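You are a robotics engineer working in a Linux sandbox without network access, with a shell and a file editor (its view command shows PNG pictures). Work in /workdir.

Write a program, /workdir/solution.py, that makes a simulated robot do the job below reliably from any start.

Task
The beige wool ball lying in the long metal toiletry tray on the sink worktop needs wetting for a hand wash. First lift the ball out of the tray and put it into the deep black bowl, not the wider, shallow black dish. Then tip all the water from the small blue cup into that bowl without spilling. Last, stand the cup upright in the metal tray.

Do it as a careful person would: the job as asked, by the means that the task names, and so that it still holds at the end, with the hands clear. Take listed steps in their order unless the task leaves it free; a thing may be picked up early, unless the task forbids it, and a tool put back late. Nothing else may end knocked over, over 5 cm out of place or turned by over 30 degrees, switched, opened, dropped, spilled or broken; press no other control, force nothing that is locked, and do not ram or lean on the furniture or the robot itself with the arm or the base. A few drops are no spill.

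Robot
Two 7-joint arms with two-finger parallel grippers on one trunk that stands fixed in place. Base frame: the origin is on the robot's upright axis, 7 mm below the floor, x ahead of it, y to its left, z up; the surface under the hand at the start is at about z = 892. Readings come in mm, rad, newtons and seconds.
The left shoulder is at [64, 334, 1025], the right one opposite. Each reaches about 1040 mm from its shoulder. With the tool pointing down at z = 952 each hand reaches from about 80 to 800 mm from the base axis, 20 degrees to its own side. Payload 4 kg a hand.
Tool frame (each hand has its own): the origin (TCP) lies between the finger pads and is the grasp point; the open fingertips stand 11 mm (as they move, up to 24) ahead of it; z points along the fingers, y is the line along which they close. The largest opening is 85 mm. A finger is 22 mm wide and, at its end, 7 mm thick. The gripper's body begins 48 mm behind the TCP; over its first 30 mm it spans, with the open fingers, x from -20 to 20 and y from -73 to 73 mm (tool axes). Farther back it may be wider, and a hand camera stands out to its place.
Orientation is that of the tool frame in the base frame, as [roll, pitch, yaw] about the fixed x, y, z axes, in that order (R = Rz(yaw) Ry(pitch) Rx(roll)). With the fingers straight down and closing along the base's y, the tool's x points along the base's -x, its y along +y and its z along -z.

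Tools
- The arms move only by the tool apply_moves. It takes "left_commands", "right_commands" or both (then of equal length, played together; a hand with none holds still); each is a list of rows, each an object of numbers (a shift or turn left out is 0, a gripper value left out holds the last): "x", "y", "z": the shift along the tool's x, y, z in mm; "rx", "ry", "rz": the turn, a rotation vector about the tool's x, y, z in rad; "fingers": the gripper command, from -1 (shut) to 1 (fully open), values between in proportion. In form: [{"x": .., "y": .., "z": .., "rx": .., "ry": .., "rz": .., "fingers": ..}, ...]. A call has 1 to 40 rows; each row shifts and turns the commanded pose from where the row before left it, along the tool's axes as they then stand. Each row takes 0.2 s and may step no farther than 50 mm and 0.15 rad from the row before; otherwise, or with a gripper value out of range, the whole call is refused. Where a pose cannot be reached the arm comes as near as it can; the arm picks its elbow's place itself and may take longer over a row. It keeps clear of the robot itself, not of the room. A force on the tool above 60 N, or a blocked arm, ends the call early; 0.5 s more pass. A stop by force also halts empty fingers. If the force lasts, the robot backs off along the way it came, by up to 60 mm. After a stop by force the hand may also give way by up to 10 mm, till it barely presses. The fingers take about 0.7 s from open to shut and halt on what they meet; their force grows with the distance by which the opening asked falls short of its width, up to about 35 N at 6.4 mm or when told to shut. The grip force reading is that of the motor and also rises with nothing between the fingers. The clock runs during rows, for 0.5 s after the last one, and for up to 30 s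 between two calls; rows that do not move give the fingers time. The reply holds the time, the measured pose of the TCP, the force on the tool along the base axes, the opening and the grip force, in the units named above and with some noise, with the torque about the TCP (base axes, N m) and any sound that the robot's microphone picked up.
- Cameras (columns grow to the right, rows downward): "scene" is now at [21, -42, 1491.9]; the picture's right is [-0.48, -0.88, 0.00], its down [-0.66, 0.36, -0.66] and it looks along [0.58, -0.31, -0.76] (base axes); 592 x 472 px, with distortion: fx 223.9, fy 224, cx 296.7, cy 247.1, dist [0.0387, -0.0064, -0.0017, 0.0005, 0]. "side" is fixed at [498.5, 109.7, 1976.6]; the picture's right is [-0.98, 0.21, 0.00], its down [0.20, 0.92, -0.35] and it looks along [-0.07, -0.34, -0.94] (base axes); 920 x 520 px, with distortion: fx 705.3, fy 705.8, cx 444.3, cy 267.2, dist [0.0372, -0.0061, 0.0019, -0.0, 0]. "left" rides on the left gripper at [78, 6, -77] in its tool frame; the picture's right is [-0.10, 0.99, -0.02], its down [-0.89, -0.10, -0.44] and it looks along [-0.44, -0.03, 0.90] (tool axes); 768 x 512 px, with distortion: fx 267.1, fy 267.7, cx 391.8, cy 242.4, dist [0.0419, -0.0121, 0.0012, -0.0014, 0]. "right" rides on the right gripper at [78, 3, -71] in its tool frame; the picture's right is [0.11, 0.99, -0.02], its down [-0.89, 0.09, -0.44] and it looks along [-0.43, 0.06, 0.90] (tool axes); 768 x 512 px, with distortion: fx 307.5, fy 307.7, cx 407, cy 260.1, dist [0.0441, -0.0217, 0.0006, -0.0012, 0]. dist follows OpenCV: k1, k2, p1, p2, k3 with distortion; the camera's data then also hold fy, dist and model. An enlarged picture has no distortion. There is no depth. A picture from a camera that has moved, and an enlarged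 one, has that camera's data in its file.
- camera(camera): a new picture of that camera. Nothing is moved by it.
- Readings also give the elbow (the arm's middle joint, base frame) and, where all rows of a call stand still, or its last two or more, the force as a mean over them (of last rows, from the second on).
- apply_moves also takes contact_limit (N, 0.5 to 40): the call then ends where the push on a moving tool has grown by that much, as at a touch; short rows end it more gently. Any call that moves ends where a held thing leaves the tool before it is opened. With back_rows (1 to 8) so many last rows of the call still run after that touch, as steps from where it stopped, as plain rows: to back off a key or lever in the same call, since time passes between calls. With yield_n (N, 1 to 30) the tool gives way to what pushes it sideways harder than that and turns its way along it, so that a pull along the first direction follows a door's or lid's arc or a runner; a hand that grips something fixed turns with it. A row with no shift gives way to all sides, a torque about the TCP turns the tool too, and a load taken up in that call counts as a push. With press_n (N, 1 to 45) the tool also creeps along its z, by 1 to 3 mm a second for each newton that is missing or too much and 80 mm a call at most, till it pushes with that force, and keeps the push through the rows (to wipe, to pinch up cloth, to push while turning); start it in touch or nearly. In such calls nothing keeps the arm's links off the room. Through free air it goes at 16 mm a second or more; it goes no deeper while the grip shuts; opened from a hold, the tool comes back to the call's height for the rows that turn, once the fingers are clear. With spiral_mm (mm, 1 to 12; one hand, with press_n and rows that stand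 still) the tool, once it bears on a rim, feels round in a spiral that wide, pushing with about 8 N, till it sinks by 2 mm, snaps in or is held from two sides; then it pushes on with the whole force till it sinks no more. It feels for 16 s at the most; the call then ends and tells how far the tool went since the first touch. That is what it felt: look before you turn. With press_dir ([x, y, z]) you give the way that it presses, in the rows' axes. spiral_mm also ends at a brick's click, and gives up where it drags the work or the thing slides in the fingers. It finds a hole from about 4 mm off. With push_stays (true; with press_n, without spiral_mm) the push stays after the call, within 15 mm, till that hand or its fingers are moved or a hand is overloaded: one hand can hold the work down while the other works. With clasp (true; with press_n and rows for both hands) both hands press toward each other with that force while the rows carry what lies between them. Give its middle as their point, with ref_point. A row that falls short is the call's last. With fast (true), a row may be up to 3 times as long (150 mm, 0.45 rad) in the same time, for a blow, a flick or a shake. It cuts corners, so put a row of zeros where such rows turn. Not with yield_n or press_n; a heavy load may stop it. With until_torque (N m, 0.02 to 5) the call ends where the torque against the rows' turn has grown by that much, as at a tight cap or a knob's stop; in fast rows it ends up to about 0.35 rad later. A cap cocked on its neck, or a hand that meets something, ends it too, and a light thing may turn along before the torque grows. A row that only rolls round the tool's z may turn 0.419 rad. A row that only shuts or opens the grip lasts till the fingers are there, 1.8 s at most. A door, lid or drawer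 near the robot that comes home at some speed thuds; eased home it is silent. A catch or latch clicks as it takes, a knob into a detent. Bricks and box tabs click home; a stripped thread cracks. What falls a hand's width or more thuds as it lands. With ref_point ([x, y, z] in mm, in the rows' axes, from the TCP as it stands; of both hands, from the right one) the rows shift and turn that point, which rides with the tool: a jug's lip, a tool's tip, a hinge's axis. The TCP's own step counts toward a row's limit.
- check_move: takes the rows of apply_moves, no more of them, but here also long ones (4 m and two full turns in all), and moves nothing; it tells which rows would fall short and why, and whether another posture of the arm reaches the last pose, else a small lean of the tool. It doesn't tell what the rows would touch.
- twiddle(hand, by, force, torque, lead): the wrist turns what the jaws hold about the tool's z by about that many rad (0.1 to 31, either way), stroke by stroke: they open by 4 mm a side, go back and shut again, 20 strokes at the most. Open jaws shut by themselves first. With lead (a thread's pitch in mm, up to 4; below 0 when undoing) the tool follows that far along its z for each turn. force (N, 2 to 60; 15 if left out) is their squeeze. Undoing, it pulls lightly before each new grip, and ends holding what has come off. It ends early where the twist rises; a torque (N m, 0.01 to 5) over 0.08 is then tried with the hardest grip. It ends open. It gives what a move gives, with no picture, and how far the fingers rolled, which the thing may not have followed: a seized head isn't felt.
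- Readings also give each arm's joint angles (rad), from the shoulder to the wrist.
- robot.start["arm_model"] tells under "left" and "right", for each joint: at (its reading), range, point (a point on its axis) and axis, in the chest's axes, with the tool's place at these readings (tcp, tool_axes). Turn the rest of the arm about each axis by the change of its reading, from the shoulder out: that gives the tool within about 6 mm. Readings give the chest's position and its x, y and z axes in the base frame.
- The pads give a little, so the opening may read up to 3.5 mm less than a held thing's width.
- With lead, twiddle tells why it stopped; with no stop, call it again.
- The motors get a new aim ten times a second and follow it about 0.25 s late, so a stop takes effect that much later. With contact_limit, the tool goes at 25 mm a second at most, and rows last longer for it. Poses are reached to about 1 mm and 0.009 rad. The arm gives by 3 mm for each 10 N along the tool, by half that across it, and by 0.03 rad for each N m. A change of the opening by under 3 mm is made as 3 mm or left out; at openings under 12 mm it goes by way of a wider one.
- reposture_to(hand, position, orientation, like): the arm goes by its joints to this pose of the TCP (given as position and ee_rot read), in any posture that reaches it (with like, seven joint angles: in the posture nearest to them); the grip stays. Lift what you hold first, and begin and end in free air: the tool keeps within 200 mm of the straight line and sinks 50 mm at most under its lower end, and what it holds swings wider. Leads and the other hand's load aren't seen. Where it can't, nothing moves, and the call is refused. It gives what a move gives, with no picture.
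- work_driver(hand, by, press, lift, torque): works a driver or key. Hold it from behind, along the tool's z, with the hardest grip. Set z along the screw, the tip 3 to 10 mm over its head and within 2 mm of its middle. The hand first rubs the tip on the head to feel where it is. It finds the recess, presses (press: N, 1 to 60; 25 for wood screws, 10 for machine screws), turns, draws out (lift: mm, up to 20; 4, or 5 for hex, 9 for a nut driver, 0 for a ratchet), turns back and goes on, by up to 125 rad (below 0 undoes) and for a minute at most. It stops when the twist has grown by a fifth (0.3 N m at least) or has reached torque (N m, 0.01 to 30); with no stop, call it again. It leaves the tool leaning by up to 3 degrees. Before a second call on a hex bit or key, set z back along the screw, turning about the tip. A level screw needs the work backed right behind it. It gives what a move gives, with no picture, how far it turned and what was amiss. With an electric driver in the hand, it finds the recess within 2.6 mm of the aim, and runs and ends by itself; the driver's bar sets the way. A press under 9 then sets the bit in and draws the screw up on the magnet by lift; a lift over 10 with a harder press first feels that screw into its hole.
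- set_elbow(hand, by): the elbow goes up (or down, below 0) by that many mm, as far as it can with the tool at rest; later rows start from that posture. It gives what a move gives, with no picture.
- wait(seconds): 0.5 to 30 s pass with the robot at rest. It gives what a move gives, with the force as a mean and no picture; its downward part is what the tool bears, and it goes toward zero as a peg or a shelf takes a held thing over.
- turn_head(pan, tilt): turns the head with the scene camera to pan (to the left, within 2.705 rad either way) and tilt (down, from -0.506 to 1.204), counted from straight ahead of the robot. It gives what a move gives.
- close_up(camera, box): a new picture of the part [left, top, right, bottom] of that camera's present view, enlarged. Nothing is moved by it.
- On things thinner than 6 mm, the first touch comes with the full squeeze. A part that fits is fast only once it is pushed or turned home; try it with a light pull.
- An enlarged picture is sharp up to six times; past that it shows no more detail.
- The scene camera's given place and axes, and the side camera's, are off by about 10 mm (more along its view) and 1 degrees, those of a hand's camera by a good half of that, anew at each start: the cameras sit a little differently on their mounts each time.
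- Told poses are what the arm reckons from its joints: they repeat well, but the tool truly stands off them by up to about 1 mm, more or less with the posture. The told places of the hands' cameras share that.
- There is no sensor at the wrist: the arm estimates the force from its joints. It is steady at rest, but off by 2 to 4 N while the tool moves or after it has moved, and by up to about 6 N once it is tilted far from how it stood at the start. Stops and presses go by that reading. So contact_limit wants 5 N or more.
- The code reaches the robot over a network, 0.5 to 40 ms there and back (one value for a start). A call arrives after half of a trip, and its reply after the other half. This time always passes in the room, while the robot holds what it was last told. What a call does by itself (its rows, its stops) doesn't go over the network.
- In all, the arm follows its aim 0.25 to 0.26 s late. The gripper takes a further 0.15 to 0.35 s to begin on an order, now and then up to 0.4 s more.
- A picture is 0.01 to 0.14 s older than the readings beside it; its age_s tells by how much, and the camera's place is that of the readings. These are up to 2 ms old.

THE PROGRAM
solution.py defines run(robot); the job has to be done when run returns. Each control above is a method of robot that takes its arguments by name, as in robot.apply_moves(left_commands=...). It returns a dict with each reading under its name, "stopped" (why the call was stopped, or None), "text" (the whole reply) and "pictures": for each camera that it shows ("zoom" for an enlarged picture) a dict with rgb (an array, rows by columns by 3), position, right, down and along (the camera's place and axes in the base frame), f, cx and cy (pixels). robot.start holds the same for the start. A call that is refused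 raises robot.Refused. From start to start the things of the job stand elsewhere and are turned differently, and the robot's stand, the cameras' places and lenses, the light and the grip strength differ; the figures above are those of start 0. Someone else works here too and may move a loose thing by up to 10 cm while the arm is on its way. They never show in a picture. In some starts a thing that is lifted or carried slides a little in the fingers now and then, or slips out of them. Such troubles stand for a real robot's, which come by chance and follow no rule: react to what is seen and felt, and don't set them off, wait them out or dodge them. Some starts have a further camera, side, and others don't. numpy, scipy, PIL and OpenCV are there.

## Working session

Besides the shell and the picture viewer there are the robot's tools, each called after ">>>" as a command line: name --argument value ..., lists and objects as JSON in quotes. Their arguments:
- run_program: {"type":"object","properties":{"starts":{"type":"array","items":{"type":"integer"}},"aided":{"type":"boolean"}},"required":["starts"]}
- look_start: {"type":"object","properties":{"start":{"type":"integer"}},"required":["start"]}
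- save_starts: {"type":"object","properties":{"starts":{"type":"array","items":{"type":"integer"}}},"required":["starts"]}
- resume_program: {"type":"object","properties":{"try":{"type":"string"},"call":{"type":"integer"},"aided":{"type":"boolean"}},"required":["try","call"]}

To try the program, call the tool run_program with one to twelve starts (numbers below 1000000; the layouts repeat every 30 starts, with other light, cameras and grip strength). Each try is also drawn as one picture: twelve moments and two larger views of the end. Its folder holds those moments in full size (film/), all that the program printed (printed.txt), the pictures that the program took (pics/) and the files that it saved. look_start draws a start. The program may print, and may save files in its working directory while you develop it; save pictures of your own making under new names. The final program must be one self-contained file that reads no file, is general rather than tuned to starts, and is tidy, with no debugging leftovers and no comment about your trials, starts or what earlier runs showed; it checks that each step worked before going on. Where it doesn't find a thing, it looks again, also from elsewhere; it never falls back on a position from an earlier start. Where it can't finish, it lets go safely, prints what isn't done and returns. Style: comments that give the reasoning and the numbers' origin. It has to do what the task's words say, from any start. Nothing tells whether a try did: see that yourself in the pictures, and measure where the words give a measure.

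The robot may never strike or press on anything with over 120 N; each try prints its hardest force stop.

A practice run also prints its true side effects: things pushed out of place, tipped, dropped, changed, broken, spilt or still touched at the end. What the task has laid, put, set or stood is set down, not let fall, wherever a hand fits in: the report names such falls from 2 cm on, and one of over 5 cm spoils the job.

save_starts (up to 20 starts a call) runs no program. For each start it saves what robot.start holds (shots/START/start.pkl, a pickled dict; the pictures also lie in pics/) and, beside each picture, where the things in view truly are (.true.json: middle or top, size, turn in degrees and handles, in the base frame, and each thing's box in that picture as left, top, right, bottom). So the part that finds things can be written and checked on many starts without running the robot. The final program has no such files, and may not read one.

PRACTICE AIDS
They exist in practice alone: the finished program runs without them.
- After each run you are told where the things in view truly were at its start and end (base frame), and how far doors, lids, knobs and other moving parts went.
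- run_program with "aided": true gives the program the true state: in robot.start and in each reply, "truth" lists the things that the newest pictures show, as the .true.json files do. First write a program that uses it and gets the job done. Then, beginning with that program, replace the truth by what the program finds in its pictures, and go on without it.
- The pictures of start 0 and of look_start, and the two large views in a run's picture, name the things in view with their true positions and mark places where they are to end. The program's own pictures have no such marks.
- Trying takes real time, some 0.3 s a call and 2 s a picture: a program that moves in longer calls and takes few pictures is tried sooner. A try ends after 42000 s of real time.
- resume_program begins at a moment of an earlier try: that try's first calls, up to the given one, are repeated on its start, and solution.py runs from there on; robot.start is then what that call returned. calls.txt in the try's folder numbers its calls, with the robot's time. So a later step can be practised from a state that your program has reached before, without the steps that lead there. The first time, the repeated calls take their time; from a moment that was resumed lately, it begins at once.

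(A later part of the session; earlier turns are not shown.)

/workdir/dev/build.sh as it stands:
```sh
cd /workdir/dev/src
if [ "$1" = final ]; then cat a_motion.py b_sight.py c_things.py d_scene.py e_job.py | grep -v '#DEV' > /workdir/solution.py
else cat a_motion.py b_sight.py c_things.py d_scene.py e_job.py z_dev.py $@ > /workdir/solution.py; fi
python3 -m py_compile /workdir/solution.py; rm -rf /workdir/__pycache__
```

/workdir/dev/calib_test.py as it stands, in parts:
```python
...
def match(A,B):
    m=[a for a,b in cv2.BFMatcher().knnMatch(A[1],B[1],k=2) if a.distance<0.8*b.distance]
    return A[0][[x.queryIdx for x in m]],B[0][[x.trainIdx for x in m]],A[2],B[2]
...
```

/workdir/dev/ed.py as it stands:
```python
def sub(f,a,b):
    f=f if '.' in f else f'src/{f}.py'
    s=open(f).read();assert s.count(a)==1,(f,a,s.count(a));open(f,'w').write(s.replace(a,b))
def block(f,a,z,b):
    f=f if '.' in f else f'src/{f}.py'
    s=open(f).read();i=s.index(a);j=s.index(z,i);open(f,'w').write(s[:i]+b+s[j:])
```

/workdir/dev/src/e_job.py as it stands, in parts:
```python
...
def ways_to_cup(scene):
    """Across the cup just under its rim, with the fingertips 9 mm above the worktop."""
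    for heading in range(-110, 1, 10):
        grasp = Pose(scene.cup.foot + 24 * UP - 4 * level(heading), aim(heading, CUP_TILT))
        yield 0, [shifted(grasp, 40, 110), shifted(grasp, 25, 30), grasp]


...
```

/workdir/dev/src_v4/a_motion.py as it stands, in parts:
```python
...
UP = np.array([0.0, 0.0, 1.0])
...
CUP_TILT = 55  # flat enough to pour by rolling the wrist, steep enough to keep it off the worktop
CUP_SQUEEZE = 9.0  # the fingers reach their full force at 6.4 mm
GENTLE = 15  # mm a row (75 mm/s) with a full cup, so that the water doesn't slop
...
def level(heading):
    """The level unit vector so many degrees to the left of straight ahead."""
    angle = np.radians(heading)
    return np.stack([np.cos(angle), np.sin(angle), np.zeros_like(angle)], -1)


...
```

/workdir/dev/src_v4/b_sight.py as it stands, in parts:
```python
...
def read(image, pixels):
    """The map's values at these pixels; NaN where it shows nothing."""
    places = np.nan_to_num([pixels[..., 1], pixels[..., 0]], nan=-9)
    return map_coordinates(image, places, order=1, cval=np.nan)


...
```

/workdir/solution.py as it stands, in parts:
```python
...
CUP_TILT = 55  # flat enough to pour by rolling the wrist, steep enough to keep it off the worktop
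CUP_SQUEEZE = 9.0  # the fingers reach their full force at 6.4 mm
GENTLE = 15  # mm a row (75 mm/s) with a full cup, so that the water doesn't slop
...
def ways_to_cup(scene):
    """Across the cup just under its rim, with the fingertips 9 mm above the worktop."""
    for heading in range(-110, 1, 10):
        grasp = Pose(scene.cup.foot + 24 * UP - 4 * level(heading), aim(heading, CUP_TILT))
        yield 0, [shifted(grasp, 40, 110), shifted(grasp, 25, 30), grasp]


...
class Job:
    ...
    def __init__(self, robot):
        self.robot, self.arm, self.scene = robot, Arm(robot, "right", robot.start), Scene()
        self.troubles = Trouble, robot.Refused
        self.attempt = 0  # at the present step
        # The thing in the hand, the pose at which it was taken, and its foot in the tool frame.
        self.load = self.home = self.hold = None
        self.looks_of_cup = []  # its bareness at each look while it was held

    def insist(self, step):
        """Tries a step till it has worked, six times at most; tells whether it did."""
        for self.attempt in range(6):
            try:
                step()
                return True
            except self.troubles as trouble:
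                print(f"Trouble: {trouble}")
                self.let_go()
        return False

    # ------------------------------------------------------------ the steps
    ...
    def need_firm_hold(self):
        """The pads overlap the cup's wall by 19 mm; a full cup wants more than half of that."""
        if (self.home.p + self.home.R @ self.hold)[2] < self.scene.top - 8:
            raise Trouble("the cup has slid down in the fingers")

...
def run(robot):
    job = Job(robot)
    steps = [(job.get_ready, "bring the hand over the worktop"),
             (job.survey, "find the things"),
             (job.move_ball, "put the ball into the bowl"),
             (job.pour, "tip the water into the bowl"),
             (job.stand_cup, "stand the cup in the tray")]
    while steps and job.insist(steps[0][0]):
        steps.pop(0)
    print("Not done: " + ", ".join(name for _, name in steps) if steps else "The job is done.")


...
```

View /workdir/dev/z.png

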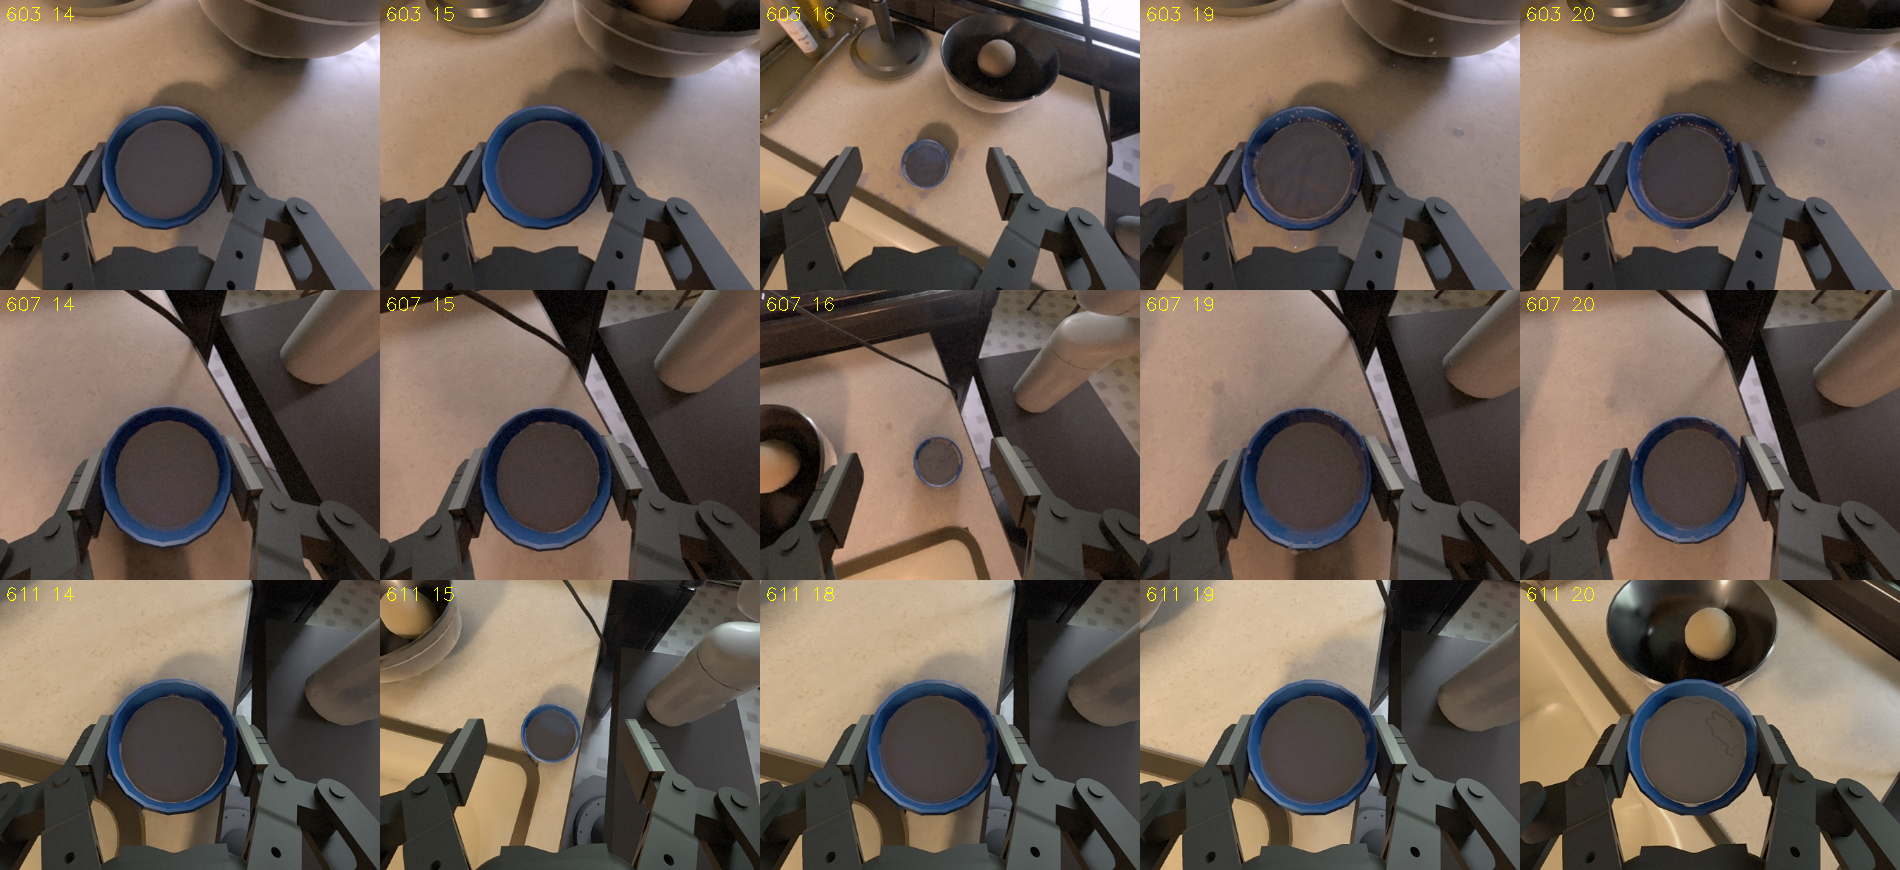

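```bash
cd /workdir/runs; python3 - <<'E'
import glob,re
ev=[];n=0;starts=set()
for f in sorted(glob.glob('0[2-5]*/log.txt')):
    L=open(f).read().split('\n')
    if not any('pour.pick_up' in l for l in L): continue
    n+=1;starts.add(f.split('start')[1].split('/')[0]);out=[];tag=''
    for l in L:
        m=re.match(r'\d+ (\S+) ([\d.]+) w ([\d.]+) ([\d.]+)',l)
        if m: tag=m[1];w=m[3],m[4]
        m=re.match(r'\s+in hand \[(.*?)\]',l)
        if m:
            z=float(m[1].split()[2])
            if z<-3: out.append(f'{tag}:{z}')
        if 'left the tool' in l: out.append(f'OUT after {tag} row '+re.search(r'row (\d+)',l)[1]+str(w))
    if out: print(f[:-8],out)
print(n,len(starts))
E
cd /workdir/dev; cat > e1.py <<'E'
from ed import *
sub('e_job','scene.cup.foot + 24 * UP - 4 * level(heading)','scene.cup.foot + 21 * UP - 4 * level(heading)')
sub('a_motion','CUP_SQUEEZE = 9.0','CUP_SQUEEZE = 20.0')
E
python3 e1.py; bash build.sh
```

```text
023_start0 ["OUT after move_ball.pick_up row 6('85.1', '0.1')"]
023_start6 ["OUT after pour.pick_up.check_hold row 6('73.3', '24.3')"]
025_start18 ['stand_cup.approach.check_hold:-3.2']
026_start13 ["OUT after pour.pick_up.check_hold row 9('66.3', '27.0')"]
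026_start19 ['pour.pick_up.check_hold:-18.7', 'pour.check_hold:-3.9']
026_start36 ["OUT after pour.pick_up.check_hold row 5('72.5', '32.8')"]
026_start42 ['stand_cup.approach.check_hold:-3.5']
026_start8 ["OUT after move_ball.pick_up row 6('85.2', '0.1')"]
027_start30 ['stand_cup.approach.check_hold:-4.6']
027_start4 ["OUT after move_ball.pick_up row 6('85.3', '0.2')"]
027_start7 ['pour.check_hold:-12.2']
034_start60 ["OUT after move_ball.pick_up row 2('85.3', '0.1')"]
036_start68 ['stand_cup.check_hold:-18.4']
036_start70 ['stand_cup.check_hold:-3.2']
040_start313 ["OUT after pour.pick_up row 6('68.7', '25.9')"]
040_start36 ['pour.pick_up.check_hold:-17.2']
040_start6 ['pour.pick_up.check_hold:-16.9']
048_start6 ['pour.approach.check_hold:-11.0']
049_start19 ['pour.approach.check_hold:-3.9']
049_start341 ['pour.pick_up.check_hold:-8.6']
050_start458 ['pour.approach.check_hold:-17.1', 'pour.pick_up.check_hold:-3.6']
055_start603 ["OUT after pour.pick_up.check_hold row 8('73.3', '30.3')", 'pour.pick_up.check_hold:-10.2']
055_start607 ["OUT after pour.pick_up.check_hold row 10('66.0', '31.2')", 'pour.pick_up.check_hold:-13.8']
055_start611 ["OUT after pour.pick_up row 6('67.6', '28.0')", 'pour.pick_up.check_hold:-3.9']
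93 69
```

>>> run_program --starts '[603,607,611]' --aided true

```text
start 603: the program ran to its end; ended at 126 s after 69 calls; force stops 0; side effects: none; picture: runs/056_start603/film.png
truly, at the start (base frame, mm): wool dryer ball middle [899.0, -170.0, 988.0], turned 29.0 degrees; black bowl middle [539.0, -401.0, 993.0], turned 171.0 degrees; detergent cup middle [553.0, -196.0, 965.0], turned -2.0 degrees; silver tray middle [901.0, -246.0, 958.0], turned -175.0 degrees; hair dryer cord middle [412.0, -377.0, 975.0]; hair drawer middle [506.0, -298.0, 814.0], slid to 0.0 (shut 0.0, open 384.0); hair dryer stand middle [757.0, -343.0, 1242.0], turned -175.0 degrees
truly, at the end (base frame, mm): wool dryer ball middle [538.0, -432.0, 990.0], turned -8.0 degrees; black bowl middle [539.0, -401.0, 993.0], turned 171.0 degrees; detergent cup middle [895.0, -172.0, 969.0], turned 40.0 degrees; silver tray middle [902.0, -246.0, 958.0], turned -175.0 degrees; hair dryer stand middle [757.0, -343.0, 1242.0], turned -175.0 degrees; faucet spout middle [826.0, 212.0, 1054.0], turned to 0.0 degrees (shut -40.0, open 40.0); hair oil bottle middle [896.0, -277.0, 1027.0], turned -105.0 degrees; hair dryer cord middle [412.0, -377.0, 975.0]; cold tap middle [892.0, 160.0, 992.0], turned to 0.0 degrees (shut 0.0, open 120.0); hand cream tube middle [916.0, -337.0, 1055.0], turned -120.0 degrees
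truly, parts that move: hair drawer slides from 0 (shut) to 384 (open) mm: 0 at the start, 0 to 0 on the way, 0 at the end; faucet spout turns from -40 (shut) to 40 (open) degrees: 0 at the start, 0 to 0 on the way, 0 at the end; cold tap turns from 0 (shut) to 120 (open) degrees: 0 at the start, 0 to 0 on the way, 0 at the end; hot tap turns from 0 (shut) to 120 (open) degrees: 0 at the start, 0 to 0 on the way, 0 at the end; washing machine power button slides from 0 (shut) to 4 (open) mm: -0 at the start, -0 to -0 on the way, -0 at the end
The job is done.

start 607: the program ran to its end; ended at 132 s after 69 calls; force stops 0; side effects: none; picture: runs/056_start607/film.png
truly, at the start (base frame, mm): wool dryer ball middle [818.0, -127.0, 895.0], turned 109.0 degrees; black bowl middle [533.0, -210.0, 899.0], turned -174.0 degrees; detergent cup middle [321.0, -216.0, 873.0], turned 18.0 degrees; silver tray middle [832.0, -219.0, 867.0], turned -174.0 degrees; hair dryer cord middle [382.0, -338.0, 882.0]; hair dryer switch middle [673.0, -307.0, 1418.0], slid to 0.0 (shut 0.0, open 23.0); hair dryer stand middle [698.0, -305.0, 1127.0], turned -174.0 degrees; faucet spout middle [757.0, 204.0, 955.0], turned to 0.0 degrees (shut -40.0, open 40.0); hair dryer middle [709.0, -294.0, 1414.0], turned 168.0 degrees
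truly, at the end (base frame, mm): wool dryer ball middle [534.0, -237.0, 896.0], turned 40.0 degrees; black bowl middle [533.0, -210.0, 899.0], turned -174.0 degrees; detergent cup middle [828.0, -153.0, 877.0], turned 87.0 degrees; silver tray middle [832.0, -219.0, 867.0], turned -174.0 degrees; hair dryer middle [709.0, -294.0, 1414.0], turned 168.0 degrees; hair dryer switch middle [673.0, -307.0, 1418.0], slid to 0.0 (shut 0.0, open 23.0); hair dryer stand middle [698.0, -305.0, 1127.0], turned -174.0 degrees; hair oil bottle middle [828.0, -248.0, 930.0], turned -104.0 degrees; faucet spout middle [757.0, 204.0, 955.0], turned to 0.0 degrees (shut -40.0, open 40.0); hand cream tube middle [847.0, -302.0, 951.0], turned -119.0 degrees; cold tap middle [818.0, 157.0, 898.0], turned to 0.0 degrees (shut 0.0, open 120.0)
truly, parts that move: hair dryer switch slides from 0 (shut) to 23 (open) mm: 0 at the start, 0 to 0 on the way, 0 at the end; faucet spout turns from -40 (shut) to 40 (open) degrees: 0 at the start, 0 to 0 on the way, 0 at the end; cold tap turns from 0 (shut) to 120 (open) degrees: 0 at the start, 0 to 0 on the way, 0 at the end; hot tap turns from 0 (shut) to 120 (open) degrees: 0 at the start, 0 to 0 on the way, 0 at the end; hair drawer slides from 0 (shut) to 352 (open) mm: 0 at the start, 0 to 0 on the way, 0 at the end
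The job is done.

start 611: the program ran to its end; ended at 134 s after 84 calls; force stops 0; side effects: none; picture: runs/056_start611/film.png
truly, at the start (base frame, mm): wool dryer ball middle [805.0, -277.0, 915.0], turned 109.0 degrees; black bowl middle [512.0, -293.0, 919.0], turned 176.0 degrees; detergent cup middle [282.0, -190.0, 894.0], turned 150.0 degrees; silver tray middle [806.0, -348.0, 887.0], turned 176.0 degrees; hair dryer cord middle [341.0, -394.0, 903.0]; hair dryer stand middle [660.0, -415.0, 1149.0], turned 176.0 degrees; hair dryer middle [672.0, -406.0, 1438.0], turned 158.0 degrees
truly, at the end (base frame, mm): wool dryer ball middle [501.0, -321.0, 916.0], turned 30.0 degrees; black bowl middle [512.0, -293.0, 919.0], turned 176.0 degrees; detergent cup middle [809.0, -278.0, 897.0], turned -178.0 degrees; silver tray middle [806.0, -348.0, 887.0], turned 176.0 degrees; faucet spout middle [805.0, 81.0, 976.0], turned to 0.0 degrees (shut -40.0, open 40.0); hair dryer middle [672.0, -406.0, 1438.0], turned 158.0 degrees; cold tap middle [858.0, 24.0, 919.0], turned to 0.0 degrees (shut 0.0, open 120.0); hair dryer stand middle [660.0, -415.0, 1149.0], turned 176.0 degrees; hair oil bottle middle [796.0, -375.0, 955.0], turned -114.0 degrees; hot tap middle [866.0, 141.0, 919.0], turned to 0.0 degrees (shut 0.0, open 120.0)
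truly, parts that move: faucet spout turns from -40 (shut) to 40 (open) degrees: 0 at the start, 0 to 0 on the way, 0 at the end; cold tap turns from 0 (shut) to 120 (open) degrees: 0 at the start, 0 to 0 on the way, 0 at the end; hot tap turns from 0 (shut) to 120 (open) degrees: 0 at the start, 0 to 0 on the way, 0 at the end; hair drawer slides from 0 (shut) to 354 (open) mm: 0 at the start, 0 to 0 on the way, 0 at the end
Trouble: a move was stopped: stopped in row 7 (right hand): the held thing left the tool; the commanded pose is now the measured one
The job is done.
```

```bash
cd /workdir/runs; for s in 603 607 611; do echo $s; grep -v '@' 056_start$s/log.txt | grep -v 'plan:\|track\|approach [0-9]' | sed -n '/== move_ball/,$p' | cut -c1-130; done
```

```text
603
== move_ball True t 74.3 cpu 2.1 top 949.9484829850325
13 pour.pick_up 81.3 w 85.1 0.0 F [ 2.8  0.9 -0.1] p [ 540. -175. 1015.]
14 pour.pick_up 86.0 w 73.3 32.1 F [2.6 1.1 0.8] p [ 550. -192.  972.]
15 pour.pick_up.check_hold 87.9 w 73.3 32.1 F [ 1.5 -0.1 -1.2] p [ 549. -192.  997.]
  in hand [ 0.  -0.2  0.2] bare 0.36
16 pour.approach.check_hold 92.4 w 73.3 31.6 F [ 1.4  0.5 -0.9] p [ 497. -252. 1092.]
  in hand [0.1 0.2 0.8] bare -0.04
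   drop inside beside [-2. 36. 14.]
18 pour.mind_bowl 95.7 w 73.3 31.6 F [ 1.7  2.5 -1.6] p [ 542. -346. 1092.]
19 pour.check_hold 111.5 w 73.3 31.4 F [2.9 0.1 0.3] p [ 496. -251. 1092.]
  in hand [0.2 0.1 0. ] bare 0.59
== pour True t 111.5 cpu 2.3 top 950.3825639844022
20 stand_cup.approach.check_hold 115.3 w 72.9 31.8 F [ 2.7 -1.3  0.3] p [ 678.  -68. 1097.]
  in hand [-0.9  0.3  0.1] bare 1.09
22 stand_cup.check_hold 120.8 w 71.6 31.6 F [1.1 0.9 0.6] p [ 890. -168.  977.]
  in hand [-0.4 -0.3  0.6] bare 1.21
23 stand_cup 126.1 w 85.1 0.1 F [ 2.5 -0.8  0.9] p [ 600.  -80. 1201.]
== stand_cup True t 126.1 cpu 0.5 top 950.3825639844022
607
== move_ball True t 74.8 cpu 2.3 top 858.8664062916405
13 pour.pick_up 81.5 w 84.8 0.0 F [0.2 0.  2. ] p [ 325. -194.  924.]
14 pour.pick_up 86.6 w 66.5 31.4 F [ 0.7 -0.1  0.9] p [ 321. -212.  880.]
15 pour.pick_up.check_hold 88.4 w 66.5 32.3 F [-0.4 -0.7 -0.5] p [ 322. -213.  906.]
  in hand [-0.1 -0.  -0.8] bare -0.30
16 pour.approach.check_hold 97.3 w 66.5 31.5 F [-1.8  0.5  0.1] p [ 405. -136.  994.]
  in hand [ 0.4 -0.3 -0.1] bare 0.17
   drop inside beside [-12.  35.  28.]
18 pour.mind_bowl 100.8 w 66.5 32.0 F [-0.9  2.2  0.5] p [ 522. -188.  996.]
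19 pour.check_hold 117.2 w 65.5 31.6 F [2.3 1.7 0.5] p [ 404. -139.  995.]
  in hand [ 1.7 -0.7 -0.9] bare 1.02
== pour True t 117.2 cpu 2.6 top 859.0610437803614
20 stand_cup.approach.check_hold 121.3 w 65.2 32.0 F [-2.   3.1  1.8] p [ 610.  -53. 1000.]
  in hand [ 2.4 -1.1 -1.7] bare 1.20
22 stand_cup.check_hold 127.1 w 65.2 32.2 F [0.8 0.7 3.9] p [ 821. -151.  884.]
  in hand [ 1.7 -1.3 -0.1] bare 1.12
23 stand_cup 132.3 w 76.8 0.0 F [2.2 3.2 1.4] p [ 598.  -79. 1200.]
== stand_cup True t 132.3 cpu 0.5 top 859.0610437803614
611
== move_ball True t 63.3 cpu 2.4 top 877.8293992387479
13 pour.pick_up 70.0 w 84.8 0.0 F [ 0.2  1.4 -0.1] p [ 278. -164.  942.]
14 pour.pick_up 74.9 w 67.6 30.6 F [-0.3  1.4  2.1] p [ 282. -186.  900.]
15 pour.pick_up.check_hold 76.7 w 67.6 29.5 F [-0.9  1.8  0.4] p [ 282. -185.  925.]
  in hand [ 1.3  0.1 -4. ] bare 0.14
TROUBLE a move was stopped: stopped in row 7 (right hand): the held thing left the tool; the commanded pose is now the measured on
16 pour.find_again 82.7 w 77.2 0.0 F [-1.2  1.1  0.8] p [ 275. -153. 1051.]
18 pour.pick_up 87.9 w 84.8 0.0 F [-0.9  2.7  2.2] p [ 277. -169.  943.]
19 pour.pick_up 92.8 w 66.8 29.8 F [-1.1  1.5  3.2] p [ 282. -188.  900.]
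20 pour.pick_up.check_hold 94.6 w 66.8 29.8 F [0.  2.3 1.1] p [ 282. -188.  925.]
  in hand [ 0.  -0.2  0. ] bare 0.29
21 pour.approach.check_hold 100.5 w 66.8 29.3 F [-0.3  1.4 -0.6] p [ 407. -186. 1016.]
  in hand [ 0.  -0.1  0.2] bare 0.32
   drop inside beside [-16.  35.  31.]
23 pour.mind_bowl 103.8 w 66.8 29.2 F [-1.6  0.7 -0.3] p [ 509. -270. 1015.]
24 pour.check_hold 119.9 w 64.4 30.2 F [-1.   0.4  0. ] p [ 407. -187. 1016.]
  in hand [-0.8  0.5  1.9] bare 1.00
== pour True t 119.9 cpu 4.3 top 878.3448070728055
25 stand_cup.approach.check_hold 123.2 w 64.4 30.0 F [-1.5  0.4 -0.3] p [ 616. -141. 1020.]
  in hand [-1.   0.3  1.7] bare 1.08
27 stand_cup.check_hold 128.7 w 64.4 29.8 F [-0.9  0.2  0.5] p [ 806. -276.  903.]
  in hand [-1.2  0.4  2.9] bare 1.25
28 stand_cup 134.2 w 77.2 0.0 F [-0.7  0.3  1.3] p [ 602.  -79. 1202.]
== stand_cup True t 134.2 cpu 0.6 top 878.3448070728055
```

```bash
cd /workdir/dev; cp src_v4/e_job.py src_v4/a_motion.py src/; bash build.sh
```

```text
(no output)
```

>>> run_program --starts '[603,607,611]' --aided true

```text
start 603: the program ran to its end; ended at 126 s after 69 calls; force stops 0; side effects: none; picture: runs/057_start603/film.png
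truly, at the start (base frame, mm): wool dryer ball middle [899.0, -170.0, 988.0], turned 29.0 degrees; black bowl middle [539.0, -401.0, 993.0], turned 171.0 degrees; detergent cup middle [553.0, -196.0, 965.0], turned -2.0 degrees; silver tray middle [901.0, -246.0, 958.0], turned -175.0 degrees; hair dryer cord middle [412.0, -377.0, 975.0]; hair drawer middle [506.0, -298.0, 814.0], slid to 0.0 (shut 0.0, open 384.0); hair dryer stand middle [757.0, -343.0, 1242.0], turned -175.0 degrees
truly, at the end (base frame, mm): wool dryer ball middle [542.0, -430.0, 990.0], turned -10.0 degrees; black bowl middle [539.0, -401.0, 993.0], turned 171.0 degrees; detergent cup middle [895.0, -171.0, 969.0], turned 16.0 degrees; silver tray middle [902.0, -246.0, 958.0], turned -175.0 degrees; hair dryer stand middle [757.0, -343.0, 1242.0], turned -175.0 degrees; faucet spout middle [826.0, 212.0, 1054.0], turned to 0.0 degrees (shut -40.0, open 40.0); hair oil bottle middle [896.0, -277.0, 1027.0], turned -105.0 degrees; hair dryer cord middle [412.0, -377.0, 975.0]; cold tap middle [892.0, 160.0, 992.0], turned to 0.0 degrees (shut 0.0, open 120.0); hand cream tube middle [916.0, -337.0, 1055.0], turned -120.0 degrees
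truly, parts that move: hair drawer slides from 0 (shut) to 384 (open) mm: 0 at the start, 0 to 0 on the way, 0 at the end; faucet spout turns from -40 (shut) to 40 (open) degrees: 0 at the start, 0 to 0 on the way, 0 at the end; cold tap turns from 0 (shut) to 120 (open) degrees: 0 at the start, 0 to 0 on the way, 0 at the end; hot tap turns from 0 (shut) to 120 (open) degrees: 0 at the start, 0 to 0 on the way, 0 at the end; washing machine power button slides from 0 (shut) to 4 (open) mm: -0 at the start, -0 to -0 on the way, -0 at the end
The job is done.

start 607: the program ran to its end; ended at 130 s after 69 calls; force stops 0; side effects: none; picture: runs/057_start607/film.png
truly, at the start (base frame, mm): wool dryer ball middle [818.0, -127.0, 895.0], turned 109.0 degrees; black bowl middle [533.0, -210.0, 899.0], turned -174.0 degrees; detergent cup middle [321.0, -216.0, 873.0], turned 18.0 degrees; silver tray middle [832.0, -219.0, 867.0], turned -174.0 degrees; hair dryer cord middle [382.0, -338.0, 882.0]; hair dryer switch middle [673.0, -307.0, 1418.0], slid to 0.0 (shut 0.0, open 23.0); hair dryer stand middle [698.0, -305.0, 1127.0], turned -174.0 degrees; faucet spout middle [757.0, 204.0, 955.0], turned to 0.0 degrees (shut -40.0, open 40.0); hair dryer middle [709.0, -294.0, 1414.0], turned 168.0 degrees
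truly, at the end (base frame, mm): wool dryer ball middle [533.0, -236.0, 896.0], turned 39.0 degrees; black bowl middle [533.0, -210.0, 899.0], turned -174.0 degrees; detergent cup middle [827.0, -153.0, 877.0], turned 84.0 degrees; silver tray middle [832.0, -219.0, 867.0], turned -174.0 degrees; hair dryer middle [709.0, -294.0, 1414.0], turned 168.0 degrees; hair dryer switch middle [673.0, -307.0, 1418.0], slid to 0.0 (shut 0.0, open 23.0); hair dryer stand middle [698.0, -305.0, 1127.0], turned -174.0 degrees; hair oil bottle middle [828.0, -248.0, 930.0], turned -104.0 degrees; faucet spout middle [757.0, 204.0, 955.0], turned to 0.0 degrees (shut -40.0, open 40.0); hand cream tube middle [847.0, -302.0, 951.0], turned -119.0 degrees; cold tap middle [818.0, 157.0, 898.0], turned to 0.0 degrees (shut 0.0, open 120.0)
truly, parts that move: hair dryer switch slides from 0 (shut) to 23 (open) mm: 0 at the start, 0 to 0 on the way, 0 at the end; faucet spout turns from -40 (shut) to 40 (open) degrees: 0 at the start, 0 to 0 on the way, 0 at the end; cold tap turns from 0 (shut) to 120 (open) degrees: 0 at the start, 0 to 0 on the way, 0 at the end; hot tap turns from 0 (shut) to 120 (open) degrees: 0 at the start, 0 to 0 on the way, 0 at the end; hair drawer slides from 0 (shut) to 352 (open) mm: 0 at the start, 0 to 0 on the way, 0 at the end
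The job is done.

start 611: the program ran to its end; ended at 116 s after 69 calls; force stops 0; side effects: none; picture: runs/057_start611/film.png
truly, at the start (base frame, mm): wool dryer ball middle [805.0, -277.0, 915.0], turned 109.0 degrees; black bowl middle [512.0, -293.0, 919.0], turned 176.0 degrees; detergent cup middle [282.0, -190.0, 894.0], turned 150.0 degrees; silver tray middle [806.0, -348.0, 887.0], turned 176.0 degrees; hair dryer cord middle [341.0, -394.0, 903.0]; hair dryer stand middle [660.0, -415.0, 1149.0], turned 176.0 degrees; hair dryer middle [672.0, -406.0, 1438.0], turned 158.0 degrees
truly, at the end (base frame, mm): wool dryer ball middle [499.0, -318.0, 918.0], turned 31.0 degrees; black bowl middle [512.0, -293.0, 919.0], turned 176.0 degrees; detergent cup middle [808.0, -280.0, 897.0], turned -179.0 degrees; silver tray middle [806.0, -348.0, 887.0], turned 176.0 degrees; faucet spout middle [805.0, 81.0, 976.0], turned to 0.0 degrees (shut -40.0, open 40.0); hair dryer middle [672.0, -406.0, 1438.0], turned 158.0 degrees; cold tap middle [858.0, 24.0, 919.0], turned to 0.0 degrees (shut 0.0, open 120.0); hair dryer stand middle [660.0, -415.0, 1149.0], turned 176.0 degrees; hair oil bottle middle [796.0, -375.0, 955.0], turned -114.0 degrees; hot tap middle [866.0, 141.0, 919.0], turned to 0.0 degrees (shut 0.0, open 120.0)
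truly, parts that move: faucet spout turns from -40 (shut) to 40 (open) degrees: 0 at the start, 0 to 0 on the way, 0 at the end; cold tap turns from 0 (shut) to 120 (open) degrees: 0 at the start, 0 to 0 on the way, 0 at the end; hot tap turns from 0 (shut) to 120 (open) degrees: 0 at the start, 0 to 0 on the way, 0 at the end; hair drawer slides from 0 (shut) to 354 (open) mm: 0 at the start, 0 to 0 on the way, 0 at the end
The job is done.
```

```bash
cd /workdir/dev; cat > e1.py <<'E'
from ed import *
sub('e_job','scene.cup.foot + 24 * UP - 4 * level(heading)','scene.cup.foot + 21 * UP - 4 * level(heading)')
sub('e_job','"""Across the cup just under its rim, with the fingertips 9 mm above the worktop."""','"""Across the cup and deep down its wall, with the fingertips 6 mm above the worktop."""')
sub('a_motion','CUP_SQUEEZE = 9.0  # the fingers reach their full force at 6.4 mm','CUP_SQUEEZE = 15.0  # well over the 6.4 mm for the full force and the 3.5 by which the pads give')
sub('e_job','"""The pads overlap the cup\'s wall by 19 mm; a full cup wants more than half of that."""','"""The pads overlap the cup\'s wall by 24 mm; a full cup wants two thirds of that."""')
sub('e_job','''        self.looks_of_cup = []  # its bareness at each look while it was held
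''','''        self.looks_of_cup = []  # its bareness at each look while it was held
        self.splashed = False  # whether it fell before it was seen empty
''')
sub('e_job','''                print(f"Trouble: {trouble}")
''','''                print(f"Trouble: {trouble}")
                if step == self.pour and self.load and not self.arm.grips:
                    self.splashed = True
''')
sub('e_job','''    print("Not done: " + ", ".join(name for _, name in steps) if steps else "The job is done.")
''','''    print("Not done: " + ", ".join(name for _, name in steps) if steps else "All steps are done.")
    if job.splashed:
        print("The cup fell before it was emptied, so some of the water may have been spilt.")
''')
E
python3 e1.py; bash build.sh final; awk 'length>100' ../solution.py; rm -rf src_v5; cp -r src src_v5; bash build.sh
```

```text
(no output)
```

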